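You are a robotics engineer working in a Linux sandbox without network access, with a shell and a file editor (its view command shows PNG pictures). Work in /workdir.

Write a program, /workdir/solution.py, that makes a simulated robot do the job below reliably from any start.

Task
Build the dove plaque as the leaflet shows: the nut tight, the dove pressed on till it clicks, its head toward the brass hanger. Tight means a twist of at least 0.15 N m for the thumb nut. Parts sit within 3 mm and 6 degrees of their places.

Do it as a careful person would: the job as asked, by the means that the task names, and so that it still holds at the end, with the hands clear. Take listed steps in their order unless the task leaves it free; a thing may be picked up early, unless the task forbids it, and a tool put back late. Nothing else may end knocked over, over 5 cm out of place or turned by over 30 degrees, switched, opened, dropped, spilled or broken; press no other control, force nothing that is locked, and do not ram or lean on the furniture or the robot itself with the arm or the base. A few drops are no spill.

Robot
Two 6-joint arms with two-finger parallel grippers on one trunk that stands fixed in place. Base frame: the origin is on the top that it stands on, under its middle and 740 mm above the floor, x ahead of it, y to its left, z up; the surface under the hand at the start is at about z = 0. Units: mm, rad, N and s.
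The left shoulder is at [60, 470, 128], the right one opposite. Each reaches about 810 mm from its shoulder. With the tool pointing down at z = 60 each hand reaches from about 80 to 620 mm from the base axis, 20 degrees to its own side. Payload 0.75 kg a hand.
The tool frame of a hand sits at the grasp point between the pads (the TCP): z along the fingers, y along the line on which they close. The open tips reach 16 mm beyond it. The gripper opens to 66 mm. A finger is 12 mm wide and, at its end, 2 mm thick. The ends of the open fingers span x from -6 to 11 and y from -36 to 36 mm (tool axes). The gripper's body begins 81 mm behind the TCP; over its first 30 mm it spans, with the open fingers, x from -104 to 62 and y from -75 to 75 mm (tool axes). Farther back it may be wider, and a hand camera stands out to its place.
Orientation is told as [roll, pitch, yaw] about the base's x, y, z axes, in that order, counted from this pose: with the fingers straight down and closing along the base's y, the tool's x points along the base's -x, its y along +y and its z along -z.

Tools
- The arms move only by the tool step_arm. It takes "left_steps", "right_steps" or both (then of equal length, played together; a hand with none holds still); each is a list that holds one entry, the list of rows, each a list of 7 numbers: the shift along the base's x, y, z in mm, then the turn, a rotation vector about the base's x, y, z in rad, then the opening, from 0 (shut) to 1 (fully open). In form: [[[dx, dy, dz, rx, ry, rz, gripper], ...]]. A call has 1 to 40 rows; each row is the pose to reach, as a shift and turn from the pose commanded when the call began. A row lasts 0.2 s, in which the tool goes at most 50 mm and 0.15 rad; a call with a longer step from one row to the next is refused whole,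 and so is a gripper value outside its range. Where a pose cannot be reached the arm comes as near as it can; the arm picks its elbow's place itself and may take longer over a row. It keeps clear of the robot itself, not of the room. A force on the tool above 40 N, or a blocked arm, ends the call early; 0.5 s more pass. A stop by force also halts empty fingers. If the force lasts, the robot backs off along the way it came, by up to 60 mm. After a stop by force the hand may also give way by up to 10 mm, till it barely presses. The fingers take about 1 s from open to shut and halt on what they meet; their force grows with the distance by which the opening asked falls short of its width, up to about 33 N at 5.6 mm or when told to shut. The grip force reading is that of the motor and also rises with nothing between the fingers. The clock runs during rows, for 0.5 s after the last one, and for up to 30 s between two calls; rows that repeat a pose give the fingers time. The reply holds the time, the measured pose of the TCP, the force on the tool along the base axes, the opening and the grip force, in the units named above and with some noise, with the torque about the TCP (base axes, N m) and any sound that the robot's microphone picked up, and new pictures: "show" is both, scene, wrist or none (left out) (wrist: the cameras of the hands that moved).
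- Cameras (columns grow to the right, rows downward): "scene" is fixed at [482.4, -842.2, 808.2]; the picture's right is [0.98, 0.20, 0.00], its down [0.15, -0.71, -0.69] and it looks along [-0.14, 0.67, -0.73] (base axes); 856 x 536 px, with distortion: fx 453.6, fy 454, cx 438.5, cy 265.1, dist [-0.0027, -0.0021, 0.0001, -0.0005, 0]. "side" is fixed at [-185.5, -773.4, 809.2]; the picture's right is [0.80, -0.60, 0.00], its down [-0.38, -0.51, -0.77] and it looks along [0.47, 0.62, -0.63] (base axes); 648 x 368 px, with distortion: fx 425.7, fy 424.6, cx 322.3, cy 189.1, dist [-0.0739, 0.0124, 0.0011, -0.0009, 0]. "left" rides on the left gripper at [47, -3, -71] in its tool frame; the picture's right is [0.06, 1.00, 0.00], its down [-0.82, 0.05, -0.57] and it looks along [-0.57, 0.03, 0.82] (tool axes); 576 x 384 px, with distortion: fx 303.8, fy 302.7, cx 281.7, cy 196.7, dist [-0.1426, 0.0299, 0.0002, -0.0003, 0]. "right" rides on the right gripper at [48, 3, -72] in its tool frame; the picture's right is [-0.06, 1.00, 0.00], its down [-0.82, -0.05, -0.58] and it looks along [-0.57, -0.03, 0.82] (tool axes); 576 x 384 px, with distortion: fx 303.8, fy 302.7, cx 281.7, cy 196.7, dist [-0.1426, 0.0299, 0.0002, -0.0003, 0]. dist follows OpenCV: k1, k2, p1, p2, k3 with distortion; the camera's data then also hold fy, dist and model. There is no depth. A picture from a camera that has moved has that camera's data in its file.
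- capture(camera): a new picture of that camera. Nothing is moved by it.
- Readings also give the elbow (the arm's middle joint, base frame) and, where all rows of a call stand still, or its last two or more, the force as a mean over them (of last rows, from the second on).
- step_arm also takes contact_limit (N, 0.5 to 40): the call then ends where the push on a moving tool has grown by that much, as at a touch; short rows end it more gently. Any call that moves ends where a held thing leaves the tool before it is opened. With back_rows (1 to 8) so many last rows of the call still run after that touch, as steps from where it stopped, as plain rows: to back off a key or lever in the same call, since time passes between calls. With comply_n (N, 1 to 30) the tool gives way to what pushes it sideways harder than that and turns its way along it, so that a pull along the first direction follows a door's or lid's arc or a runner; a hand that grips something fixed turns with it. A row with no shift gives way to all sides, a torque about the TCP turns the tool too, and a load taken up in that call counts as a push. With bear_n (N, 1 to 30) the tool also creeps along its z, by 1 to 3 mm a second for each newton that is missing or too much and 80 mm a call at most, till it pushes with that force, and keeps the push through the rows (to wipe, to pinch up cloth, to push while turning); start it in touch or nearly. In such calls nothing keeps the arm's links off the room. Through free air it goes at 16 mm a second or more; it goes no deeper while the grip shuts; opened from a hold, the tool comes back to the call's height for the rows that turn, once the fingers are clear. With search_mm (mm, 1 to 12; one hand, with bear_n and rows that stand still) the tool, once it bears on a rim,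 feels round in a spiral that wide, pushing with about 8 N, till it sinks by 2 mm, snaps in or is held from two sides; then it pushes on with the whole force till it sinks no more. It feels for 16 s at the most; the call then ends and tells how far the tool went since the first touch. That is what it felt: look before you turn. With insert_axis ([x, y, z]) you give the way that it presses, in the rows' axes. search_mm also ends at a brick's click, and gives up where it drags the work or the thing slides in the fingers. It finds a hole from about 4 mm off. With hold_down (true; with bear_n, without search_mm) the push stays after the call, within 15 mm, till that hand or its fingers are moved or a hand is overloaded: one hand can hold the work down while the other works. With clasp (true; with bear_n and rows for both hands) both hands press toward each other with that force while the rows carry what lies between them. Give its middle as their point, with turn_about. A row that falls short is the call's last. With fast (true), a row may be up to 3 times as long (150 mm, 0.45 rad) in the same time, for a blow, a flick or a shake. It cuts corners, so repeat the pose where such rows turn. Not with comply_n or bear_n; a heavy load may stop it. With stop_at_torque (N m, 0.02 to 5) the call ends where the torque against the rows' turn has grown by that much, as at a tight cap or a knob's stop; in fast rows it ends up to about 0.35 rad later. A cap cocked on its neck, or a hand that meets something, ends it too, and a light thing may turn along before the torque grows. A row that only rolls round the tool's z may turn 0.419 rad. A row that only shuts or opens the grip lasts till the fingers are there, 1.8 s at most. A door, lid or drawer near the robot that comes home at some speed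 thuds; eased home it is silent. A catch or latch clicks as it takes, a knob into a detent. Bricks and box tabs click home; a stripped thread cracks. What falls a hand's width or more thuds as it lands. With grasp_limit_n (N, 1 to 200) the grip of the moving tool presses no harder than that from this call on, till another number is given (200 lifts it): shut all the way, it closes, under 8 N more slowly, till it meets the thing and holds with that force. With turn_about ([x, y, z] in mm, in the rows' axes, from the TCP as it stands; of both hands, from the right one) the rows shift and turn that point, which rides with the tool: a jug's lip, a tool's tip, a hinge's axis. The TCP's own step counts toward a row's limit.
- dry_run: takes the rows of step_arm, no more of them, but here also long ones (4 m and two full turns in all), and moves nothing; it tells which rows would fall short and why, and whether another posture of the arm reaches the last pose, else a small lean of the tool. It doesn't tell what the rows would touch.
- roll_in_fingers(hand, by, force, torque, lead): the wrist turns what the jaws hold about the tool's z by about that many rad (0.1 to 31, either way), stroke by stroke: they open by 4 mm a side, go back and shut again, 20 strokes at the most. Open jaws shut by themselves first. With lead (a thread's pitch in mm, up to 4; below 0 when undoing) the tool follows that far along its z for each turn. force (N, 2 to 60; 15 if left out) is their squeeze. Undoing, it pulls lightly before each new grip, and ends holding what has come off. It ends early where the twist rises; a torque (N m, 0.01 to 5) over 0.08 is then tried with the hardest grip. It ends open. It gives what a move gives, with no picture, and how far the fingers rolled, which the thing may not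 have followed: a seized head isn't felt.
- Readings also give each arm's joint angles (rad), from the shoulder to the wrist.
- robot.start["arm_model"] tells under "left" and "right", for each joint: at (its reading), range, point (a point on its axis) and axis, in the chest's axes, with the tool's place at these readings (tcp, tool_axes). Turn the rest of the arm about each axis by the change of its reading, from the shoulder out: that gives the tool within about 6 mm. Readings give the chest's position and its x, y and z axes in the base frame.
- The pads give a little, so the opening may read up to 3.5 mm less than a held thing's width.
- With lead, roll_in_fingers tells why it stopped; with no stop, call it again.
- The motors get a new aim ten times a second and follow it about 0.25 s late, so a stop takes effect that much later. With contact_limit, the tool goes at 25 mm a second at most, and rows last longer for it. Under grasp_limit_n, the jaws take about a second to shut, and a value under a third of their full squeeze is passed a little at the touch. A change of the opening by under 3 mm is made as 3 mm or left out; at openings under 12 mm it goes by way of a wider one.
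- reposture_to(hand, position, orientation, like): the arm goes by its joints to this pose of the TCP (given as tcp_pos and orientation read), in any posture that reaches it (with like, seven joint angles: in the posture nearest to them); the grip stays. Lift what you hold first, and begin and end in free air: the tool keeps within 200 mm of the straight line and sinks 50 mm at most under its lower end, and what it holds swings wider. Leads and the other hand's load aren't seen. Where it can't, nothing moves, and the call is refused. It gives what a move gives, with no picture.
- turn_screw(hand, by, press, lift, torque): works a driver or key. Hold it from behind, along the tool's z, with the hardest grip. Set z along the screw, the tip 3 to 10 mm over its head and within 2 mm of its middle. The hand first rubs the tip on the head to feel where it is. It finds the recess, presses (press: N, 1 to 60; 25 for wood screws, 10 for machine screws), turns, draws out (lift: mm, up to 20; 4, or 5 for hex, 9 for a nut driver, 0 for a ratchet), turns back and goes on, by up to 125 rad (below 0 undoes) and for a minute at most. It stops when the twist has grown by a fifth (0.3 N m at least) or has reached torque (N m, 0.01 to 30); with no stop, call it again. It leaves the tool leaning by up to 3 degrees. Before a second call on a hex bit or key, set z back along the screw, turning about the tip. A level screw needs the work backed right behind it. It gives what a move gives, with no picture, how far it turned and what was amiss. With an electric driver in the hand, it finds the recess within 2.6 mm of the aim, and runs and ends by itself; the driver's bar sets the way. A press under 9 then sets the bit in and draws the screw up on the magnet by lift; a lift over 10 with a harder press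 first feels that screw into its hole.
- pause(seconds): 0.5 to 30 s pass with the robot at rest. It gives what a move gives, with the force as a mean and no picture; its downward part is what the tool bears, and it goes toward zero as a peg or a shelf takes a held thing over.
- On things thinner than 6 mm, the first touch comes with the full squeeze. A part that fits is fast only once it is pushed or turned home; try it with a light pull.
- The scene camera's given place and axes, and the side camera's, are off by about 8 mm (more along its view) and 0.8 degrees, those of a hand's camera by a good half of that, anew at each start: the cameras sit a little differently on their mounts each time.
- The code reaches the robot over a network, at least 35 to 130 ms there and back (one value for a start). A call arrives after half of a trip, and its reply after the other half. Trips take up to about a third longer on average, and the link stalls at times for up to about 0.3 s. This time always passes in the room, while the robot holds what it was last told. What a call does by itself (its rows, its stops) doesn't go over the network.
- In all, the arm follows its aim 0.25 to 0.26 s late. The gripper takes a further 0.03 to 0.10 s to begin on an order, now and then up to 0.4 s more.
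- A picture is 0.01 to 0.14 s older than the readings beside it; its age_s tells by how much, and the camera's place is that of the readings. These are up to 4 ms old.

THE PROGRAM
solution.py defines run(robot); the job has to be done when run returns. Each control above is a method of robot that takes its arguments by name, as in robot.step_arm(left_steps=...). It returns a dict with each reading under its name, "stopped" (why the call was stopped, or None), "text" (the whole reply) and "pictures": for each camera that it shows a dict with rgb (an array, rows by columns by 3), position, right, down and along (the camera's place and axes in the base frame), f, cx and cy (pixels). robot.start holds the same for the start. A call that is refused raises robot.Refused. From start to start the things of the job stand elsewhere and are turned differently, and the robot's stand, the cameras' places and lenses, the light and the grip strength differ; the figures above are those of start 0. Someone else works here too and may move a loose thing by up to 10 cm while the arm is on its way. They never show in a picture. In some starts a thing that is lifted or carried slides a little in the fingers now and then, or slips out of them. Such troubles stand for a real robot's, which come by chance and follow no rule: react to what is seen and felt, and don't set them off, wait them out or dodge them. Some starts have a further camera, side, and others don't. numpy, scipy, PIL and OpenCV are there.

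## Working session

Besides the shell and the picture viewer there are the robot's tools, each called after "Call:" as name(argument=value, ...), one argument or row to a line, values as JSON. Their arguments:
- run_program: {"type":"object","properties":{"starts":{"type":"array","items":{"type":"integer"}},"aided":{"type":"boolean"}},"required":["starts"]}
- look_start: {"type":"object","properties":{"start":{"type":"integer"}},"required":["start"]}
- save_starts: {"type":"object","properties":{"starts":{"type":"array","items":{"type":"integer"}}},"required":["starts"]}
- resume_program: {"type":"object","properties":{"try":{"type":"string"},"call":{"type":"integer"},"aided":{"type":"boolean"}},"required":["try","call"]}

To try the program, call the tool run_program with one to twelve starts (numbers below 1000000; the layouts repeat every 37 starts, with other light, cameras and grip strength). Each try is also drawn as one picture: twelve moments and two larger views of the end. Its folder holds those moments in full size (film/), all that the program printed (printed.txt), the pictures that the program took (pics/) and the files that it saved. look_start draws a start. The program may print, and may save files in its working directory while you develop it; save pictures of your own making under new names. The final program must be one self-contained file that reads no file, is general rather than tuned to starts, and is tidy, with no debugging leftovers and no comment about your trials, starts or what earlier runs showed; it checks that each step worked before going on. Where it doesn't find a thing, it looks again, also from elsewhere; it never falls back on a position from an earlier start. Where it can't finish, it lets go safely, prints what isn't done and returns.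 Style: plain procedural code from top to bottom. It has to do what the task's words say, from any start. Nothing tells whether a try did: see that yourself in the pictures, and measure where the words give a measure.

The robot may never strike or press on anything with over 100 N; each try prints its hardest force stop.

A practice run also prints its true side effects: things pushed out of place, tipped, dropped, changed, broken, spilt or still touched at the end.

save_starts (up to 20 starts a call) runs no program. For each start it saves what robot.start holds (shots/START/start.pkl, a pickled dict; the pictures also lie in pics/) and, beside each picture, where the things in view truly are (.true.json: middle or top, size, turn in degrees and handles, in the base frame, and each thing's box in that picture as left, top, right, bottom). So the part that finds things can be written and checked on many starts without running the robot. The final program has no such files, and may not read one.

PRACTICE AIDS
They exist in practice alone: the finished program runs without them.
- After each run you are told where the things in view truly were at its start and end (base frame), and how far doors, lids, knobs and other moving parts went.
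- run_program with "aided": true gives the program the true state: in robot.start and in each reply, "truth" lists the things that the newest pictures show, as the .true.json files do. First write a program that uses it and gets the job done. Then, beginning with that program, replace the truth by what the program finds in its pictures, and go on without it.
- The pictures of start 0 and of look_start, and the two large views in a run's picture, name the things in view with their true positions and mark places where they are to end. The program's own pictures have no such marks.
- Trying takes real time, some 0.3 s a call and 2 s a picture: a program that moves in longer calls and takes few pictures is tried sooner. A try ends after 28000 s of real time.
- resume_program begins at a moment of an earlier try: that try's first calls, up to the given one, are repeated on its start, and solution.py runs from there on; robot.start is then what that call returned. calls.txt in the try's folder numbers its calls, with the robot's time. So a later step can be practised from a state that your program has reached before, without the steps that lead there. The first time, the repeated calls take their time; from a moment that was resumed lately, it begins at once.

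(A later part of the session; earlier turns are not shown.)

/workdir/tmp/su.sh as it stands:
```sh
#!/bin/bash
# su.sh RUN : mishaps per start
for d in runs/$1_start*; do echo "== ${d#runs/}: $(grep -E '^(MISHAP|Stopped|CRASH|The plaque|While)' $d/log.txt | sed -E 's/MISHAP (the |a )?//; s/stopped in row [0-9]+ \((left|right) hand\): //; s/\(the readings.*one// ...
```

Call:
run_program(
  starts=[168,77,119,120,121,123,124,128,132,136,140,141],
  aided=true,
)

```text
start 168: the program ran to its end; ended at 1682 s after 937 calls; force stops 0; side effects: none; picture: runs/055_start168/film.png
truly, at the start (base frame, mm): back plate middle [213.0, -64.0, 31.0], turned 96.0 degrees; long ray middle [187.0, 128.0, 6.0], turned -158.0 degrees; long ray middle [103.0, 311.0, 6.0], turned 33.0 degrees; long ray middle [182.0, 200.0, 6.0], turned -7.0 degrees; long ray middle [322.0, 131.0, 6.0], turned -26.0 degrees; long ray middle [480.0, 91.0, 6.0], turned -80.0 degrees; long ray middle [400.0, 197.0, 6.0], turned -1.0 degrees; short ray middle [198.0, -258.0, 6.0], turned 91.0 degrees; short ray middle [276.0, -267.0, 6.0], turned -124.0 degrees; short ray middle [306.0, -427.0, 6.0], turned 133.0 degrees; short ray middle [357.0, -326.0, 6.0], turned -162.0 degrees; short ray middle [193.0, -359.0, 6.0], turned -96.0 degrees; short ray middle [56.0, -258.0, 6.0], turned -64.0 degrees; clamp disc middle [322.0, -567.0, 9.0], turned 49.0 degrees; thumb nut middle [185.0, -473.0, 6.0], turned 117.0 degrees; wooden dove middle [279.0, 387.0, 9.0], turned 133.0 degrees
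truly, at the end (base frame, mm): back plate middle [192.0, 1.0, 31.0], turned 77.0 degrees; long ray middle [149.0, 56.0, 15.0], turned 137.0 degrees; long ray middle [234.0, 81.0, 15.0], turned 76.0 degrees; long ray middle [297.0, 22.0, 15.0], turned 17.0 degrees; long ray middle [130.0, -30.0, 15.0], turned -162.0 degrees; long ray middle [277.0, -63.0, 15.0], turned -43.0 degrees; long ray middle [194.0, -89.0, 15.0], turned -103.0 degrees; short ray middle [192.0, 65.0, 15.0], turned 107.0 degrees; short ray middle [144.0, 13.0, 15.0], turned 166.0 degrees; short ray middle [234.0, -72.0, 15.0], turned -74.0 degrees; short ray middle [283.0, -20.0, 15.0], turned -13.0 degrees; short ray middle [262.0, 48.0, 15.0], turned 47.0 degrees; short ray middle [164.0, -56.0, 15.0], turned -134.0 degrees; clamp disc middle [213.0, -3.0, 30.0], turned 139.0 degrees; thumb nut middle [213.0, -4.0, 44.0], turned 130.0 degrees; wooden dove middle [216.0, -4.0, 62.0], turned 78.0 degrees

start 77: the program ran to its end; ended at 1990 s after 1059 calls; force stops 1, the hardest at 40 N; side effects: none; picture: runs/055_start77/film.png
truly, at the start (base frame, mm): back plate middle [371.0, -60.0, 31.0], turned -76.0 degrees; long ray middle [346.0, 133.0, 6.0], turned 5.0 degrees; long ray middle [126.0, 149.0, 6.0], turned -27.0 degrees; long ray middle [431.0, 95.0, 6.0], turned -164.0 degrees; long ray middle [163.0, -53.0, 6.0], turned -107.0 degrees; long ray middle [353.0, 192.0, 6.0], turned 10.0 degrees; long ray middle [300.0, 282.0, 6.0], turned -1.0 degrees; short ray middle [210.0, -216.0, 6.0], turned -58.0 degrees; short ray middle [421.0, -196.0, 6.0], turned 2.0 degrees; short ray middle [354.0, -498.0, 6.0], turned 137.0 degrees; short ray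 middle [181.0, -421.0, 6.0], turned -94.0 degrees; short ray middle [282.0, -341.0, 6.0], turned -15.0 degrees; short ray middle [379.0, -336.0, 6.0], turned 83.0 degrees; clamp disc middle [661.0, -425.0, 9.0], turned 24.0 degrees; thumb nut middle [448.0, -448.0, 6.0], turned 8.0 degrees; wooden dove middle [103.0, 303.0, 9.0], turned -149.0 degrees
truly, at the end (base frame, mm): back plate middle [245.0, -10.0, 31.0], turned -92.0 degrees; long ray middle [300.0, 31.0, 15.0], turned 28.0 degrees; long ray middle [220.0, -97.0, 15.0], turned -92.0 degrees; long ray middle [146.0, -51.0, 15.0], turned -152.0 degrees; long ray middle [226.0, 78.0, 15.0], turned 88.0 degrees; long ray middle [149.0, 37.0, 15.0], turned 148.0 degrees; long ray middle [297.0, -56.0, 15.0], turned -33.0 degrees; short ray middle [294.0, -12.0, 15.0], turned -2.0 degrees; short ray middle [151.0, -6.0, 15.0], turned 177.0 degrees; short ray middle [185.0, -70.0, 15.0], turned -122.0 degrees; short ray middle [261.0, 51.0, 15.0], turned 58.0 degrees; short ray middle [189.0, 54.0, 15.0], turned 117.0 degrees; short ray middle [256.0, -72.0, 15.0], turned -62.0 degrees; clamp disc middle [223.0, -9.0, 30.0], turned 103.0 degrees; thumb nut middle [223.0, -9.0, 44.0], turned 70.0 degrees; wooden dove middle [220.0, -9.0, 62.0], turned -92.0 degrees

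start 119: the program ran to its end; ended at 1533 s after 819 calls; force stops 0; side effects: none; picture: runs/055_start119/film.png
truly, at the start (base frame, mm): back plate middle [367.0, 84.0, 31.0], turned -106.0 degrees; long ray middle [276.0, 248.0, 6.0], turned -23.0 degrees; long ray middle [448.0, 510.0, 6.0], turned -28.0 degrees; long ray middle [257.0, 344.0, 6.0], turned 143.0 degrees; long ray middle [454.0, 229.0, 6.0], turned -34.0 degrees; long ray middle [569.0, 358.0, 6.0], turned -95.0 degrees; long ray middle [408.0, 404.0, 6.0], turned -130.0 degrees; short ray middle [179.0, -379.0, 6.0], turned -6.0 degrees; short ray middle [262.0, -223.0, 6.0], turned -73.0 degrees; short ray middle [384.0, -86.0, 6.0], turned -53.0 degrees; short ray middle [266.0, -75.0, 6.0], turned -25.0 degrees; short ray middle [25.0, -102.0, 6.0], turned -70.0 degrees; short ray middle [159.0, -185.0, 6.0], turned 166.0 degrees; clamp disc middle [356.0, -287.0, 9.0], turned 78.0 degrees; thumb nut middle [162.0, -109.0, 6.0], turned -84.0 degrees; wooden dove middle [623.0, 511.0, 9.0], turned -61.0 degrees
truly, at the end (base frame, mm): back plate middle [233.0, -9.0, 31.0], turned -99.0 degrees; long ray middle [225.0, 81.0, 15.0], turned 81.0 degrees; long ray middle [280.0, -60.0, 15.0], turned -39.0 degrees; long ray middle [144.0, 49.0, 15.0], turned 141.0 degrees; long ray middle [293.0, 25.0, 15.0], turned 21.0 degrees; long ray middle [197.0, -92.0, 15.0], turned -99.0 degrees; long ray middle [130.0, -37.0, 15.0], turned -159.0 degrees; short ray middle [141.0, 5.0, 15.0], turned 172.0 degrees; short ray middle [283.0, -17.0, 15.0], turned -8.0 degrees; short ray middle [166.0, -62.0, 15.0], turned -128.0 degrees; short ray middle [186.0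, 61.0, 15.0], turned 111.0 degrees; short ray middle [257.0, 49.0, 15.0], turned 51.0 degrees; short ray middle [237.0, -72.0, 15.0], turned -69.0 degrees; clamp disc middle [211.0, -5.0, 30.0], turned 132.0 degrees; thumb nut middle [211.0, -6.0, 44.0], turned -119.0 degrees; wooden dove middle [209.0, -5.0, 62.0], turned -99.0 degrees

start 120: the program ran to its end; ended at 2682 s after 1275 calls; force stops 0; side effects: none; picture: runs/055_start120/film.png
truly, at the start (base frame, mm): back plate middle [378.0, 37.0, 31.0], turned -79.0 degrees; long ray middle [240.0, 238.0, 6.0], turned -44.0 degrees; long ray middle [80.0, 126.0, 6.0], turned -55.0 degrees; long ray middle [72.0, 323.0, 6.0], turned 23.0 degrees; long ray middle [361.0, 192.0, 6.0], turned 12.0 degrees; long ray middle [356.0, 305.0, 6.0], turned 98.0 degrees; long ray middle [451.0, 244.0, 6.0], turned -94.0 degrees; short ray middle [203.0, -314.0, 6.0], turned -34.0 degrees; short ray middle [176.0, -80.0, 6.0], turned 28.0 degrees; short ray middle [275.0, -184.0, 6.0], turned 101.0 degrees; short ray middle [181.0, 43.0, 6.0], turned 117.0 degrees; short ray middle [497.0, -216.0, 6.0], turned -97.0 degrees; short ray middle [355.0, -144.0, 6.0], turned -13.0 degrees; clamp disc middle [639.0, -305.0, 9.0], turned -129.0 degrees; thumb nut middle [340.0, -209.0, 6.0], turned 135.0 degrees; wooden dove middle [429.0, 387.0, 9.0], turned 96.0 degrees
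truly, at the end (base frame, mm): back plate middle [246.0, -1.0, 31.0], turned -82.0 degrees; long ray middle [294.0, 48.0, 15.0], turned 37.0 degrees; long ray middle [236.0, -91.0, 15.0], turned -82.0 degrees; long ray middle [305.0, -38.0, 15.0], turned -22.0 degrees; long ray middle [143.0, 28.0, 15.0], turned 158.0 degrees; long ray middle [213.0, 82.0, 15.0], turned 97.0 degrees; long ray middle [156.0, -58.0, 15.0], turned -142.0 degrees; short ray middle [153.0, -14.0, 15.0], turned -173.0 degrees; short ray middle [251.0, 62.0, 15.0], turned 68.0 degrees; short ray middle [180.0, 52.0, 15.0], turned 128.0 degrees; short ray middle [197.0, -71.0, 15.0], turned -112.0 degrees; short ray middle [269.0, -61.0, 15.0], turned -52.0 degrees; short ray middle [295.0, 6.0, 15.0], turned 9.0 degrees; clamp disc middle [225.0, -4.0, 30.0], turned -68.0 degrees; thumb nut middle [224.0, -4.0, 44.0], turned 147.0 degrees; wooden dove middle [222.0, -5.0, 62.0], turned -82.0 degrees

start 121: the program ran to its end; ended at 1634 s after 822 calls; force stops 0; side effects: none; picture: runs/055_start121/film.png
truly, at the start (base frame, mm): back plate middle [302.0, -60.0, 31.0], turned -88.0 degrees; long ray middle [196.0, 81.0, 6.0], turned 31.0 degrees; long ray middle [119.0, 139.0, 6.0], turned -177.0 degrees; long ray middle [395.0, 190.0, 6.0], turned -166.0 degrees; long ray middle [351.0, 119.0, 6.0], turned 21.0 degrees; long ray middle [275.0, 267.0, 6.0], turned 116.0 degrees; long ray middle [110.0, 281.0, 6.0], turned -100.0 degrees; short ray middle [144.0, -349.0, 6.0], turned 80.0 degrees; short ray middle [631.0, -522.0, 6.0], turned -1.0 degrees; short ray middle [383.0, -274.0, 6.0], turned -100.0 degrees; short ray middle [132.0,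 -166.0, 6.0], turned 66.0 degrees; short ray middle [534.0, -126.0, 6.0], turned 128.0 degrees; short ray middle [462.0, -426.0, 6.0], turned 8.0 degrees; clamp disc middle [613.0, -380.0, 9.0], turned -87.0 degrees; thumb nut middle [323.0, -351.0, 6.0], turned -174.0 degrees; wooden dove middle [426.0, 307.0, 9.0], turned 90.0 degrees
truly, at the end (base frame, mm): back plate middle [261.0, 0.0, 31.0], turned -97.0 degrees; long ray middle [169.0, 55.0, 15.0], turned 143.0 degrees; long ray middle [308.0, -50.0, 15.0], turned -37.0 degrees; long ray middle [227.0, -84.0, 15.0], turned -97.0 degrees; long ray middle [319.0, 36.0, 15.0], turned 23.0 degrees; long ray middle [158.0, -32.0, 15.0], turned -157.0 degrees; long ray middle [250.0, 89.0, 15.0], turned 83.0 degrees; short ray middle [282.0, 59.0, 15.0], turned 52.0 degrees; short ray middle [211.0, 68.0, 15.0], turned 112.0 degrees; short ray middle [310.0, -7.0, 15.0], turned -7.0 degrees; short ray middle [195.0, -54.0, 15.0], turned -127.0 degrees; short ray middle [168.0, 11.0, 15.0], turned 173.0 degrees; short ray middle [267.0, -63.0, 15.0], turned -67.0 degrees; clamp disc middle [238.0, 2.0, 30.0], turned -16.0 degrees; thumb nut middle [239.0, 2.0, 44.0], turned -155.0 degrees; wooden dove middle [236.0, 3.0, 62.0], turned -98.0 degrees

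start 123: the program ran to its end; ended at 1774 s after 942 calls; force stops 0; side effects: none; picture: runs/055_start123/film.png
truly, at the start (base frame, mm): back plate middle [347.0, -29.0, 31.0], turned -120.0 degrees; long ray middle [146.0, 212.0, 6.0], turned -70.0 degrees; long ray middle [250.0, 245.0, 6.0], turned 55.0 degrees; long ray middle [266.0, 404.0, 6.0], turned -121.0 degrees; long ray middle [361.0, 135.0, 6.0], turned -18.0 degrees; long ray middle [371.0, 199.0, 6.0], turned -16.0 degrees; long ray middle [434.0, 239.0, 6.0], turned -10.0 degrees; short ray middle [208.0, -237.0, 6.0], turned 80.0 degrees; short ray middle [84.0, -246.0, 6.0], turned 52.0 degrees; short ray middle [228.0, -324.0, 6.0], turned 13.0 degrees; short ray middle [116.0, -11.0, 6.0], turned -64.0 degrees; short ray middle [410.0, -305.0, 6.0], turned -71.0 degrees; short ray middle [342.0, -212.0, 6.0], turned -170.0 degrees; clamp disc middle [438.0, -507.0, 9.0], turned 106.0 degrees; thumb nut middle [170.0, -548.0, 6.0], turned -12.0 degrees; wooden dove middle [492.0, 339.0, 9.0], turned -146.0 degrees
truly, at the end (base frame, mm): back plate middle [239.0, 3.0, 31.0], turned -98.0 degrees; long ray middle [286.0, -48.0, 15.0], turned -38.0 degrees; long ray middle [230.0, 92.0, 15.0], turned 82.0 degrees; long ray middle [205.0, -81.0, 15.0], turned -98.0 degrees; long ray middle [299.0, 38.0, 15.0], turned 22.0 degrees; long ray middle [137.0, -27.0, 15.0], turned -158.0 degrees; long ray middle [149.0, 59.0, 15.0], turned 142.0 degrees; short ray middle [191.0, 72.0, 15.0], turned 112.0 degrees; short ray middle [173.0, -50.0, 15.0], turned -128.0 degrees; short ray middle [288.0, -4.0, 15.0], turned -8.0 degrees; short ray middle [262.0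, 62.0, 15.0], turned 51.0 degrees; short ray middle [244.0, -60.0, 15.0], turned -68.0 degrees; short ray middle [147.0, 16.0, 15.0], turned 172.0 degrees; clamp disc middle [217.0, 6.0, 30.0], turned -174.0 degrees; thumb nut middle [218.0, 6.0, 44.0], turned 54.0 degrees; wooden dove middle [215.0, 6.0, 62.0], turned -98.0 degrees

start 124: the program ran to its end; ended at 1565 s after 803 calls; force stops 0; side effects: none; picture: runs/055_start124/film.png
truly, at the start (base frame, mm): back plate middle [350.0, 13.0, 31.0], turned 2.0 degrees; long ray middle [148.0, 90.0, 6.0], turned -110.0 degrees; long ray middle [269.0, 272.0, 6.0], turned -11.0 degrees; long ray middle [233.0, 441.0, 6.0], turned 155.0 degrees; long ray middle [429.0, 200.0, 6.0], turned -16.0 degrees; long ray middle [438.0, 271.0, 6.0], turned -10.0 degrees; long ray middle [346.0, 339.0, 6.0], turned 4.0 degrees; short ray middle [227.0, -346.0, 6.0], turned -65.0 degrees; short ray middle [77.0, -114.0, 6.0], turned 8.0 degrees; short ray middle [184.0, -33.0, 6.0], turned 9.0 degrees; short ray middle [231.0, -148.0, 6.0], turned -160.0 degrees; short ray middle [450.0, -188.0, 6.0], turned -51.0 degrees; short ray middle [306.0, -237.0, 6.0], turned 84.0 degrees; clamp disc middle [422.0, -359.0, 9.0], turned 51.0 degrees; thumb nut middle [77.0, -324.0, 6.0], turned -105.0 degrees; wooden dove middle [513.0, 413.0, 9.0], turned 8.0 degrees
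truly, at the end (base frame, mm): back plate middle [220.0, 16.0, 31.0], turned 16.0 degrees; long ray middle [246.0, 80.0, 15.0], turned 77.0 degrees; long ray middle [206.0, -90.0, 15.0], turned -103.0 degrees; long ray middle [142.0, -29.0, 15.0], turned -164.0 degrees; long ray middle [310.0, 20.0, 15.0], turned 17.0 degrees; long ray middle [289.0, -65.0, 15.0], turned -43.0 degrees; long ray middle [163.0, 55.0, 15.0], turned 136.0 degrees; short ray middle [177.0, -57.0, 15.0], turned -134.0 degrees; short ray middle [275.0, 48.0, 15.0], turned 48.0 degrees; short ray middle [206.0, 63.0, 15.0], turned 107.0 degrees; short ray middle [295.0, -22.0, 15.0], turned -13.0 degrees; short ray middle [246.0, -73.0, 15.0], turned -73.0 degrees; short ray middle [157.0, 12.0, 15.0], turned 166.0 degrees; clamp disc middle [226.0, -6.0, 30.0], turned 94.0 degrees; thumb nut middle [226.0, -5.0, 44.0], turned -150.0 degrees; wooden dove middle [226.0, -7.0, 62.0], turned 16.0 degrees

start 128: the program ran to its end; ended at 1661 s after 840 calls; force stops 0; side effects: none; picture: runs/055_start128/film.png
truly, at the start (base frame, mm): back plate middle [412.0, -1.0, 31.0], turned -99.0 degrees; long ray middle [280.0, 191.0, 6.0], turned 30.0 degrees; long ray middle [364.0, 283.0, 6.0], turned -8.0 degrees; long ray middle [220.0, 318.0, 6.0], turned 56.0 degrees; long ray middle [539.0, 144.0, 6.0], turned 18.0 degrees; long ray middle [401.0, 173.0, 6.0], turned -10.0 degrees; long ray middle [566.0, 233.0, 6.0], turned -1.0 degrees; short ray middle [359.0, -203.0, 6.0], turned 66.0 degrees; short ray middle [483.0, -151.0, 6.0], turned -164.0 degrees; short ray middle [227.0, -208.0, 6.0], turned 108.0 degrees; short ray middle [208.0, -451.0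, 6.0], turned 82.0 degrees; short ray middle [197.0, 18.0, 6.0], turned 60.0 degrees; short ray middle [527.0, -533.0, 6.0], turned 18.0 degrees; clamp disc middle [329.0, -361.0, 9.0], turned -168.0 degrees; thumb nut middle [475.0, -256.0, 6.0], turned -46.0 degrees; wooden dove middle [541.0, 408.0, 9.0], turned -57.0 degrees
truly, at the end (base frame, mm): back plate middle [231.0, -5.0, 31.0], turned -104.0 degrees; long ray middle [272.0, -60.0, 15.0], turned -44.0 degrees; long ray middle [189.0, -84.0, 15.0], turned -103.0 degrees; long ray middle [293.0, 25.0, 15.0], turned 16.0 degrees; long ray middle [146.0, 61.0, 15.0], turned 136.0 degrees; long ray middle [125.0, -23.0, 15.0], turned -164.0 degrees; long ray middle [231.0, 86.0, 15.0], turned 76.0 degrees; short ray middle [140.0, 18.0, 15.0], turned 166.0 degrees; short ray middle [229.0, -68.0, 15.0], turned -74.0 degrees; short ray middle [190.0, 70.0, 15.0], turned 106.0 degrees; short ray middle [258.0, 53.0, 15.0], turned 47.0 degrees; short ray middle [279.0, -16.0, 15.0], turned -14.0 degrees; short ray middle [160.0, -50.0, 15.0], turned -134.0 degrees; clamp disc middle [209.0, 0.0, 30.0], turned -120.0 degrees; thumb nut middle [209.0, 1.0, 44.0], turned -10.0 degrees; wooden dove middle [207.0, 1.0, 62.0], turned -104.0 degrees

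start 132: the program ran to its end; ended at 1785 s after 890 calls; force stops 0; side effects: none; picture: runs/055_start132/film.png
truly, at the start (base frame, mm): back plate middle [370.0, -193.0, 31.0], turned -3.0 degrees; long ray middle [222.0, 10.0, 6.0], turned 82.0 degrees; long ray middle [379.0, 5.0, 6.0], turned -38.0 degrees; long ray middle [236.0, 119.0, 6.0], turned -169.0 degrees; long ray middle [376.0, 136.0, 6.0], turned 33.0 degrees; long ray middle [515.0, 26.0, 6.0], turned -92.0 degrees; long ray middle [174.0, 252.0, 6.0], turned -34.0 degrees; short ray middle [361.0, -392.0, 6.0], turned 21.0 degrees; short ray middle [174.0, -114.0, 6.0], turned -80.0 degrees; short ray middle [197.0, -192.0, 6.0], turned -2.0 degrees; short ray middle [195.0, -260.0, 6.0], turned -135.0 degrees; short ray middle [454.0, -561.0, 6.0], turned -150.0 degrees; short ray middle [159.0, -374.0, 6.0], turned 86.0 degrees; clamp disc middle [265.0, -562.0, 9.0], turned 150.0 degrees; thumb nut middle [285.0, -353.0, 6.0], turned -147.0 degrees; wooden dove middle [459.0, 288.0, 9.0], turned -100.0 degrees
truly, at the end (base frame, mm): back plate middle [205.0, 28.0, 31.0], turned 21.0 degrees; long ray middle [132.0, -23.0, 15.0], turned -159.0 degrees; long ray middle [145.0, 63.0, 15.0], turned 141.0 degrees; long ray middle [295.0, 39.0, 15.0], turned 21.0 degrees; long ray middle [199.0, -79.0, 15.0], turned -99.0 degrees; long ray middle [227.0, 94.0, 15.0], turned 81.0 degrees; long ray middle [280.0, -48.0, 15.0], turned -39.0 degrees; short ray middle [188.0, 74.0, 15.0], turned 110.0 degrees; short ray middle [239.0, -59.0, 15.0], turned -69.0 degrees; short ray middle [142.0, 19.0, 15.0], turned 172.0 degrees; short ray middle [284.0,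 -3.0, 15.0], turned -9.0 degrees; short ray middle [168.0, -47.0, 15.0], turned -129.0 degrees; short ray middle [259.0, 63.0, 15.0], turned 50.0 degrees; clamp disc middle [213.0, 7.0, 30.0], turned -123.0 degrees; thumb nut middle [213.0, 8.0, 44.0], turned -114.0 degrees; wooden dove middle [214.0, 6.0, 62.0], turned 20.0 degrees

start 136: the program ran to its end; ended at 1441 s after 780 calls; force stops 0; side effects: none; picture: runs/055_start136/film.png
truly, at the start (base frame, mm): back plate middle [378.0, -95.0, 31.0], turned -85.0 degrees; long ray middle [126.0, -70.0, 6.0], turned -80.0 degrees; long ray middle [247.0, 61.0, 6.0], turned 53.0 degrees; long ray middle [223.0, 251.0, 6.0], turned 66.0 degrees; long ray middle [458.0, 117.0, 6.0], turned -84.0 degrees; long ray middle [387.0, 87.0, 6.0], turned -87.0 degrees; long ray middle [366.0, 178.0, 6.0], turned -176.0 degrees; short ray middle [206.0, -253.0, 6.0], turned 89.0 degrees; short ray middle [274.0, -342.0, 6.0], turned -11.0 degrees; short ray middle [283.0, -438.0, 6.0], turned 21.0 degrees; short ray middle [340.0, -237.0, 6.0], turned -9.0 degrees; short ray middle [339.0, -516.0, 6.0], turned -125.0 degrees; short ray middle [392.0, -309.0, 6.0], turned 3.0 degrees; clamp disc middle [524.0, -441.0, 9.0], turned -75.0 degrees; thumb nut middle [158.0, -380.0, 6.0], turned -83.0 degrees; wooden dove middle [495.0, 320.0, 9.0], turned -61.0 degrees
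truly, at the end (base frame, mm): back plate middle [242.0, -7.0, 31.0], turned -100.0 degrees; long ray middle [205.0, -89.0, 15.0], turned -101.0 degrees; long ray middle [139.0, -32.0, 15.0], turned -160.0 degrees; long ray middle [236.0, 83.0, 15.0], turned 80.0 degrees; long ray middle [303.0, 27.0, 15.0], turned 20.0 degrees; long ray middle [154.0, 54.0, 15.0], turned 139.0 degrees; long ray middle [287.0, -59.0, 15.0], turned -40.0 degrees; short ray middle [175.0, -57.0, 15.0], turned -131.0 degrees; short ray middle [197.0, 65.0, 15.0], turned 109.0 degrees; short ray middle [245.0, -70.0, 15.0], turned -70.0 degrees; short ray middle [267.0, 52.0, 15.0], turned 49.0 degrees; short ray middle [291.0, -15.0, 15.0], turned -10.0 degrees; short ray middle [151.0, 11.0, 15.0], turned 170.0 degrees; clamp disc middle [221.0, -3.0, 30.0], turned 2.0 degrees; thumb nut middle [221.0, -3.0, 44.0], turned -74.0 degrees; wooden dove middle [218.0, -2.0, 62.0], turned -101.0 degrees

start 140: the program ran to its end; ended at 1425 s after 730 calls; force stops 0; side effects: none; picture: runs/055_start140/film.png
truly, at the start (base frame, mm): back plate middle [320.0, -53.0, 31.0], turned -104.0 degrees; long ray middle [565.0, 207.0, 6.0], turned 59.0 degrees; long ray middle [199.0, 211.0, 6.0], turned -19.0 degrees; long ray middle [220.0, 322.0, 6.0], turned 63.0 degrees; long ray middle [443.0, 62.0, 6.0], turned 1.0 degrees; long ray middle [328.0, 119.0, 6.0], turned -154.0 degrees; long ray middle [441.0, 179.0, 6.0], turned -25.0 degrees; short ray middle [327.0, -386.0, 6.0], turned -14.0 degrees; short ray middle [208.0, -168.0, 6.0], turned -170.0 degrees; short ray middle [286.0, -279.0, 6.0], turned -129.0 degrees; short ray middle [114.0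, -10.0, 6.0], turned -73.0 degrees; short ray middle [211.0, -435.0, 6.0], turned 28.0 degrees; short ray middle [122.0, -260.0, 6.0], turned 50.0 degrees; clamp disc middle [400.0, -515.0, 9.0], turned 132.0 degrees; thumb nut middle [301.0, -197.0, 6.0], turned 169.0 degrees; wooden dove middle [392.0, 399.0, 9.0], turned 16.0 degrees
truly, at the end (base frame, mm): back plate middle [235.0, -7.0, 31.0], turned -103.0 degrees; long ray middle [297.0, 24.0, 15.0], turned 17.0 degrees; long ray middle [277.0, -61.0, 15.0], turned -43.0 degrees; long ray middle [194.0, -87.0, 15.0], turned -103.0 degrees; long ray middle [149.0, 58.0, 15.0], turned 137.0 degrees; long ray middle [233.0, 83.0, 15.0], turned 77.0 degrees; long ray middle [130.0, -27.0, 15.0], turned -163.0 degrees; short ray middle [262.0, 51.0, 15.0], turned 47.0 degrees; short ray middle [193.0, 67.0, 15.0], turned 107.0 degrees; short ray middle [164.0, -53.0, 15.0], turned -133.0 degrees; short ray middle [144.0, 15.0, 15.0], turned 167.0 degrees; short ray middle [234.0, -71.0, 15.0], turned -74.0 degrees; short ray middle [283.0, -18.0, 15.0], turned -13.0 degrees; clamp disc middle [213.0, -2.0, 30.0], turned -153.0 degrees; thumb nut middle [213.0, -2.0, 44.0], turned -173.0 degrees; wooden dove middle [211.0, -1.0, 62.0], turned -103.0 degrees

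start 141: the program ran to its end; ended at 1499 s after 786 calls; force stops 0; side effects: none; picture: runs/055_start141/film.png
truly, at the start (base frame, mm): back plate middle [214.0, 6.0, 31.0], turned -177.0 degrees; long ray middle [360.0, 182.0, 6.0], turned -2.0 degrees; long ray middle [310.0, 229.0, 6.0], turned 1.0 degrees; long ray middle [249.0, 293.0, 6.0], turned -154.0 degrees; long ray middle [500.0, 135.0, 6.0], turned -79.0 degrees; long ray middle [387.0, 304.0, 6.0], turned 37.0 degrees; long ray middle [572.0, 336.0, 6.0], turned 74.0 degrees; short ray middle [381.0, 98.0, 6.0], turned 25.0 degrees; short ray middle [205.0, -240.0, 6.0], turned 146.0 degrees; short ray middle [160.0, -355.0, 6.0], turned -93.0 degrees; short ray middle [403.0, -66.0, 6.0], turned 105.0 degrees; short ray middle [518.0, 0.0, 6.0], turned -88.0 degrees; short ray middle [303.0, -228.0, 6.0], turned 98.0 degrees; clamp disc middle [456.0, -519.0, 9.0], turned -118.0 degrees; thumb nut middle [311.0, -452.0, 6.0], turned -65.0 degrees; wooden dove middle [438.0, 489.0, 9.0], turned -64.0 degrees
truly, at the end (base frame, mm): back plate middle [223.0, -34.0, 31.0], turned -162.0 degrees; long ray middle [133.0, -41.0, 15.0], turned -161.0 degrees; long ray middle [235.0, 72.0, 15.0], turned 77.0 degrees; long ray middle [299.0, 15.0, 15.0], turned 18.0 degrees; long ray middle [198.0, -98.0, 15.0], turned -102.0 degrees; long ray middle [151.0, 45.0, 15.0], turned 138.0 degrees; long ray middle [281.0, -71.0, 15.0], turned -42.0 degrees; short ray middle [263.0, 40.0, 15.0], turned 48.0 degrees; short ray middle [239.0, -81.0, 15.0], turned -72.0 degrees; short ray middle [286.0, -27.0, 15.0], turned -11.0 degrees; short ray middle [194.0, 55.0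, 15.0], turned 107.0 degrees; short ray middle [146.0, 2.0, 15.0], turned 169.0 degrees; short ray middle [168.0, -66.0, 15.0], turned -131.0 degrees; clamp disc middle [216.0, -13.0, 30.0], turned -41.0 degrees; thumb nut middle [216.0, -13.0, 44.0], turned -18.0 degrees; wooden dove middle [215.0, -11.0, 62.0], turned -162.0 degrees
```

```bash
cd /workdir; tmp/su.sh 055 | cut -c1-600; cat tmp/lg.sh
```

```text
== 055_start119: long cannot be put in as it is held@269;fingers did not get down round the thing@762;The plaque is built.;
== 055_start120: fingers did not shut on the short@121;long notflat@374; held thing left the tool@447;short otherwise@514;long is missing@523;fingers did not shut on the long@585; held thing left the tool@657; held thing left the tool@1002;The plaque is built.;
== 055_start121: long notflat@295;The plaque is built.;
== 055_start123: fingers did not shut on the long@157;long notflat@304; held thing left the tool@668;The plaque is built.;
== 055_start124: long notflat@154;The plaque is built.;
== 055_start128: long notflat@194;The plaque is built.;
== 055_start132: long notflat@196;fingers did not get down round the thing@367;The plaque is built.;
== 055_start136: fingers did not shut on the short@295;The plaque is built.;
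== 055_start140: The plaque is built.;
== 055_start141: The plaque is built.;
== 055_start168: long cannot be put in as it is held@306;nut cannot be reached@631;The plaque is built.;
== 055_start77: long notflat@282; held thing left the tool@315;fingers did not shut on the short@480;short cannot be reached@674;The plaque is built.;
#!/bin/bash
# lg.sh RUN fromCK toCK [regex to drop] : compact log
awk -v a=$2 -v b=$3 '/^CK/{c=$2} c>=a&&c<b' runs/$1/log.txt | grep -vE "^ *(askew.*share 0.[0-5]|miss|plate|pushed|sunk|dipped|calib|${4:-zzz})" | sed -E 's/np.float64\(([0-9.]*)\)/\1/g; s/survey \[(.*)\] \[.*/survey \1/; s/\(.(....?)., 0(\.[0-9]*)\),?/\1\2/g; s/([0-9]{2,})\.[0-9]*/\1/g; s/ +/ /g; s/\[ /[/g; s/ \]/]/g; s/ ray//; s/share //' | cut -c1-170
```

```bash
cd /workdir; cat src/80_hands.py
```

```text
# ---------------------------------------------------------------- taking things and laying them down

FINGERTIPS = np.array([3.0, 0.0, 16.0])
ANY_TURN = [(turn, 0, 0.0) for turn in np.arange(16) * np.pi / 8]
RAY_TURNS = [(turn, 0, abs(turn)) for turn in (0, 0.14, -0.14, 0.4, -0.4, 0.7, -0.7)]
RAY_TURNS += [(0, 25, 1.2), (0, -25, 1.2), (np.pi, 0, 1.2), (np.pi, 25, 1.4), (np.pi, -25, 1.4)]
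# How each kind is taken: where the fingertips go, in its axes; how wide it is there; how wide the fingers
# open for it; and the hand's turns about the upright, each with a shift along the thing and what speaks against it.
GRIPS = {
    "long ray": Record(spot=(47, 0, 2), width=18.5, opening=35, turns=RAY_TURNS),
    "short ray": Record(spot=(34, 0, 2), width=15.5, opening=32, turns=RAY_TURNS),
    "disc": Record(spot=(0, 0, 9), width=38, opening=56, turns=ANY_TURN),
    "nut": Record(spot=(0, 0, 2), width=27.5, opening=44, turns=ANY_TURN),
    "dove": Record(spot=(0, 0, 6.3), width=22, opening=38, turns=[(np.pi, 0, 0.0), (0, 0, 0.3)]),
    "plate": Record(spot=(0, 0, 26), width=6, opening=34, turns=ANY_TURN),
}


def upright_grasp(kind):
    return pose(GRIPS[kind].spot) @ DOWN @ pose(-FINGERTIPS)


def grasps(kind):
    """The tool poses in which a thing can be taken, in its axes, each with what speaks against it."""
    grip = GRIPS[kind]
    for turn, along, cost in grip.turns:
        for pitch in (0, 0.15, -0.15, 0.3, -0.3, 0.5, -0.5, 0.7, -0.7):
            for sideways in (0, 0.15, -0.15, 0.3, -0.3) if grip.turns is not ANY_TURN else (0,):
                rise = 5 * abs(np.sin(pitch)) + (grip.opening / 2 - 2) * abs(np.sin(sideways))
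                upright = shifted(pose(grip.spot, (0, 0, turn)), (along, 0, rise)) @ DOWN
                yield (cost + (1 + abs(pitch) + 2 * abs(sideways)) * bool(pitch or sideways),
                       upright @ pose(turn=(sideways, 0, 0)) @ pose(turn=(0, pitch, 0)) @ pose(-FINGERTIPS))


def crowding(table, thing, tool):
    """By how much other loose things reach into the room that the fingers need beside a thing."""
    places = [(3, side * (GRIPS[thing.kind].width / 2 + 4), 10) for side in (1, -1)]
    fingers = np.c_[carry(tool, places)[:, :2], (5, 5)]
    return -min([0] + [gap_between(fingers, circles(other.kind, other.frame)) for other in table.loose
                       if other is not thing and height_of(other) > height_of(thing) - 5])


def shove_out(arm, table, thing):
    """Shoves a thing from beside the arm's own foot into the open with the side of the shut fingers, a ray lengthwise."""
    middle = levelled(thing.frame @ pose(middle_of(thing.kind)))
    if thing.kind in RAYS:
        way = middle[:3, 0] * np.copysign(1, middle[:3, 0] @ outward(arm, middle))
    else:
        way = np.cross(outward(arm, middle), (0, 0, np.copysign(1, heading(arm, middle[:3, 3]))))
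    behind = shifted(middle, -(middle_of(thing.kind)[0] + FOOTPRINTS[thing.kind][-1][1] + 10) * way)
    start = pose((*behind[:2, 3], 6), (0, 0, heading(arm, behind[:3, 3])))
    out, tool = start[:3, 0], start @ pose(turn=(0, 0.7, 0)) @ DOWN @ pose(-FINGERTIPS)
    arm.grip = 0.05
    travel(arm, table, raised(shifted(tool, 60 * out), 50))
    for aside in range(-5, 12, 2):
        stroke = [raised(shifted(tool, (aside + 25) * out), 25)]
        stroke += [shifted(tool, aside * out + distance * way) for distance in (0, 25, 50, 75)]
        if is_allowed(arm, [aim(arm, shifted(station, -2 * out)) for station in stroke]):
            print("  shove", aside)  # DEV
            move(arm, *stroke, step=5)
            return


def plan_grasp(arms, table, thing, suits):
    """The best arm and grasp for a thing among those that suit its purpose; if it lies too cramped, it is shoved out."""
    opening, choices = GRIPS[thing.kind].opening + 8, []
    for cost, grasp in grasps(thing.kind):
        tool = thing.frame @ grasp
        for arm in arms:
            if reach_of(arm, tool) < 760 and can_take(arm, table, tool, 0.02) and suits(arm, grasp):
                effort = reach_of(arm, tool) / 2000 + abs(aim(arm, tool)[5]) / 30 + 0.2 * cramp(arm, tool, opening)
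                choices.append((cost + effort + 0.35 * crowding(table, thing, tool), arm, grasp))
    for _, arm, grasp in sorted(choices, key=lambda choice: choice[0])[:25]:
        if clears_itself(arm, table, thing.frame @ grasp, opening):
            return arm, grasp
    for arm in arms:
        if reach_of(arm, thing.frame) < 240:
            shove_out(arm, table, thing)
    raise Lost(f"the {thing.kind} cannot be reached")


def look_across(arm, table):
    """Another shot of what is under the hand, with the camera swung round to one side."""
    for angle in np.outer((1.4, 0.9, 0.5), (-1, 1)).ravel() * np.copysign(1, arm.joints[5]):
        way = np.linspace(arm.joints, arm.joints + (0, 0, 0, 0, 0, angle), 5)[1:]
        if abs(way[-1][5]) < JOINT_HIGH[5] and all(can_take(arm, table, true_tool(arm, joints)) for joints in way):
            move_joints(arm, [way[-1]])
            break
    return look(arm)


def see_thing(arm, table, thing):
    """Finds a loose thing from close above, where it lay or near by; gives the shot."""
    shot = look(arm)
    fit = fit_part([shot], [], thing.kind, thing.frame, LYING, (10, 6, 3, 1.5))
    print("  see", thing.kind, shot.n, "share %.2f n %d" % (fit.share, fit.count), six(inv(thing.frame) @ fit.frame) * K6)  # DEV
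    if fit.share > 0.8 and fit.count > 25 and height_of(thing) < 3:
        thing.frame = fit.frame
        return shot
    shots = unexplained([shot, look_across(arm, table)], table, thing.kind, thing)
    seen = fit_askew(shots, thing.kind, thing.frame)
    if seen.merit < 0.7:
        seen = find_stray(shots, table, thing.kind, thing.frame) or seen
    if seen.merit < 0.6:
        raise Lost(f"the {thing.kind} is not where it was")
    thing.frame = seen.frame if height_of(seen) > 3 else levelled(seen.frame)
    return shot


def shoulder_to(arm, height, point):
    """The tool's pose if the shoulder alone turned till a point in tool axes is at that height."""
    joints = arm.joints.copy()
    for _ in range(3):
        place = true_tool(arm, joints) @ pose(point)
        joints[1] += (place[2, 3] - height) / reach_of(arm, place)
    return true_tool(arm, joints)


def reach_down(arm, tool):
    """Goes down to a pose, after the joints have settled by the shoulder alone, but straight where its arc is too flat."""
    if reach_of(arm, tool) < 260:
        move(arm, raised(tool, 20))
        if apart(arm.tool, tool) > 1.5:
            settle(arm, aim(arm, raised(tool, arm.tool[2, 3] - tool[2, 3])))
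        move(arm, raised(tool, 6), step=6)
    else:
        move_joints(arm, [aim(arm, tool) - (0, 20 / reach_of(arm, tool), 0, 0, 0, 0)])
        for _ in range(3):
            if apart(shoulder_to(arm, tool[2, 3], (0, 0, 0)), tool) > 1.5:
                hover(arm, tool, 20)
    left = lower(arm, arm.tool[2, 3] - tool[2, 3], 4)
    print("  down", arm.tool[:3, 3] - tool[:3, 3], "reach %.0f" % reach_of(arm, tool), bearing_down(arm))  # DEV
    if left > 2.5 or apart(arm.tool, tool) > 6:
        raise Lost("the fingers did not get down round the thing")


def is_holding(arm):
    return arm.held is not None and arm.gap > GRIPS[arm.held.kind].width / 2


def close_on(arm, thing, grasp):
    """Lowers the open fingers round a thing and shuts them, which draws it into their middle.

    A ray that stands on its edge is noted as held half turned over, so that it falls flat when it is laid down.
    """
    grip = GRIPS[thing.kind]
    reach_down(arm, thing.frame @ grasp)
    set_grip(arm, 0)
    print("  gap", arm.gap, arm.tool[:3, 3] - (thing.frame @ grasp)[:3, 3])  # DEV
    if abs(arm.gap - grip.width + 0.5) > (8 if thing.kind in RAYS else 3):
        raise Lost(f"the fingers did not shut on the {thing.kind}")
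    spot = inv(arm.tool) @ thing.frame @ pose(grip.spot)
    upright = pose(spot[:3, 3] * (1, 0, 1), (0, np.arctan2(-spot[0, 2], -spot[2, 2]), 0)) @ DOWN
    turn = yaw_of(inv(upright) @ spot)
    turn = turn if grip.turns is ANY_TURN else np.pi * round(turn / np.pi)
    arm.held, arm.hold = thing, upright @ flat(0, 0, turn) @ inv(pose(grip.spot))
    if thing.kind in RAYS and arm.gap < RAY_HEIGHT + 0.8 and grasp[0, 3] > grip.spot[0] - 12:
        arm.hold = arm.hold @ pose(turn=(0.75, 0, 0)) @ pose((0, 0, -8))


def see_held(arm, shot, scene):
    """Measures how the thing sits in the fingers, where it may have swivelled or slid; the scene lies behind it."""
    shape = kind = arm.held.kind
    spot = pose(GRIPS[kind].spot) @ pose((0, 0, 4))
    if kind == "long ray":
        shot, scene, shape = altered(shot, rgb=np.dstack([50 * yellowness(shot)] * 3)), [], "long ray's face"
    play = 0.01 if kind == "nut" else 0.06

    def fitted(slide, sag, swivel):
        frame = arm.tool @ arm.hold @ spot @ pose((slide, 0, -sag), (0, swivel, 0)) @ inv(spot)
        return fit_part([shot], scene, shape, frame, leash([3, 1, 0.15, 0.01, play, 0.06], spot[:3, 3]), (16, 12, 6, 3, 2))

    fit = first = fitted(0, 0, 0)
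    if fit.share < 0.8:
        other = max((fitted(slide, sag, swivel * play) for slide, sag in ((0, 0), (0, 3), (0, 6), (6, 0), (-6, 0))
                     for swivel in (0, 2, -2, 4.5, -4.5)), key=lambda fit: fit.share * fit.count)
        fit = other if other.share * other.count > 1.35 * fit.share * fit.count else fit
    print("  held", shot.n, "share %.2f %.2f n %d" % (first.share, fit.share, fit.count), six(inv(arm.tool @ arm.hold @ spot) @ fit.frame @ spot) * K6, arm.gap)  # DEV
    if fit.share < (0.3 if kind == "dove" else 0.45):
        raise Mishap(f"the {kind} has shifted in the fingers")
    arm.hold = inv(arm.tool) @ fit.frame


def between_neighbours(shot, thing, grasp):
    """Shifts a grasp and sets its opening so that each finger comes down where the shot shows bare table."""
    grip = GRIPS[thing.kind]
    skew = abs(np.sin(yaw_of(grasp))) if thing.kind in RAYS else 0
    usual, distances = grip.opening / 2 + 9 * skew, np.arange(0, 40, 0.5)
    allowed = (distances > grip.width / 2 - 3) & (distances < usual + 4)
    places = []
    for side in (1, -1):
        tips = [[(x, side * (distance + 1), 6) for x in range(-3, 12, 2)] for distance in distances]
        taken = sample(colour_maps(shot)[NOT_TABLE], pixels_of(shot, thing.frame @ grasp, tips)).max(axis=1)
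        cost = np.minimum(gaussian_filter1d(taken, 5), 0.6) + 0.01 * abs(distances - usual)
        places.append(distances[allowed][cost[allowed].argmin()])
    print("  fingers", places)  # DEV
    return grasp @ pose((0, (places[0] - places[1]) / 2, 0)), sum(places)


def pick(arm, table, thing, grasp):
    """Looks at a loose thing from above and takes it."""
    planned = thing.frame
    arm.grip = 1.0
    travel(arm, table, thing.frame @ grasp, above=80)
    shot = see_thing(arm, table, thing)
    if GRIPS[thing.kind].turns is ANY_TURN:
        thing.frame = thing.frame @ flat(0, 0, yaw_of(inv(thing.frame) @ planned))
    change = six(inv(planned) @ thing.frame)
    if norm(change[:3]) > 20 or norm(change[3:]) > 0.3 or not can_take(arm, table, thing.frame @ grasp):
        raise Mishap(f"the {thing.kind} lies otherwise than was thought")
    grasp, opening = between_neighbours(shot, thing, grasp)
    arm.grip = min(1.0, opening / 66)
    if abs(arm.joints[5] - shot.joints[5]) > 0.1:
        travel(arm, table, thing.frame @ grasp, above=80)
    close_on(arm, thing, grasp)


def held_height(arm):
    return carry(arm.tool @ arm.hold, GRIPS[arm.held.kind].spot * np.array([1, 1, 0]))[2]


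def let_go(arm, wider=10.0):
    """Opens the fingers a little and draws them off."""
    arm.held = None
    set_grip(arm, arm.gap + wider)
    move_joints(arm, line(arm, arm.joints, -28 * arm.tool[:3, 2]), step=12)


def lay_down(arm, place):
    """Lowers the held thing onto the table at a place and lets it go."""
    move(arm, raised(place @ inv(arm.hold), 4), step=12)
    lower(arm, held_height(arm) - 1, 2)
    arm.held.frame = levelled(arm.tool @ arm.hold)
    let_go(arm)


def free_place(arm, table):
    """A place on the table for the held thing from where it is easily taken again."""
    thing = arm.held
    taken = [other for other in table.loose if other is not thing]
    taken += [Record(kind="plaque", frame=frame) for frame in (table.plate, table.bench)]
    spot = pose(GRIPS[thing.kind].spot * np.array([1, 1, 0]))
    places = [polar(arm, inward(arm) * bearing, reach, 0) @ flat(0, 0, turn) @ inv(spot)
              for bearing in np.arange(-0.4, 1.9, 0.12) for reach in range(230, 540, 35)
              for turn in np.linspace(-2.4, 2.4, 7)]
    now = arm.tool @ arm.hold
    places.sort(key=lambda place: apart(place, now) + 20 * abs(yaw_of(inv(now) @ place)))
    for gap in (30, 15):
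        for place in places:
            footprint = circles(thing.kind, place)
            if (not in_the_way(taken, footprint, gap) and has_room(table, footprint, 2.5 * gap)
                    and can_take(arm, table, place @ inv(arm.hold), 0.1) and norm((place @ spot)[:2, 3]) > 175):
                return place
    raise Mishap(f"there is no room for the {thing.kind}")


def put_aside(arm, table):
    place = free_place(arm, table)
    print("  aside", arm.held.kind, six(place))  # DEV
    travel(arm, table, place @ inv(arm.hold), above=20)
    lay_down(arm, place)


def take(arms, table, thing, suits=lambda arm, grasp: True):
    """Takes a loose thing as well as it can be had; gives the arm that holds it."""
    arm, grasp = plan_grasp(arms, table, thing, suits)
    print("take", thing.kind, arm.hand, six(thing.frame), six(inv(upright_grasp(thing.kind)) @ grasp), "call", arm.robot.calls)  # DEV
    pick(arm, table, thing, grasp)
    return arm
```

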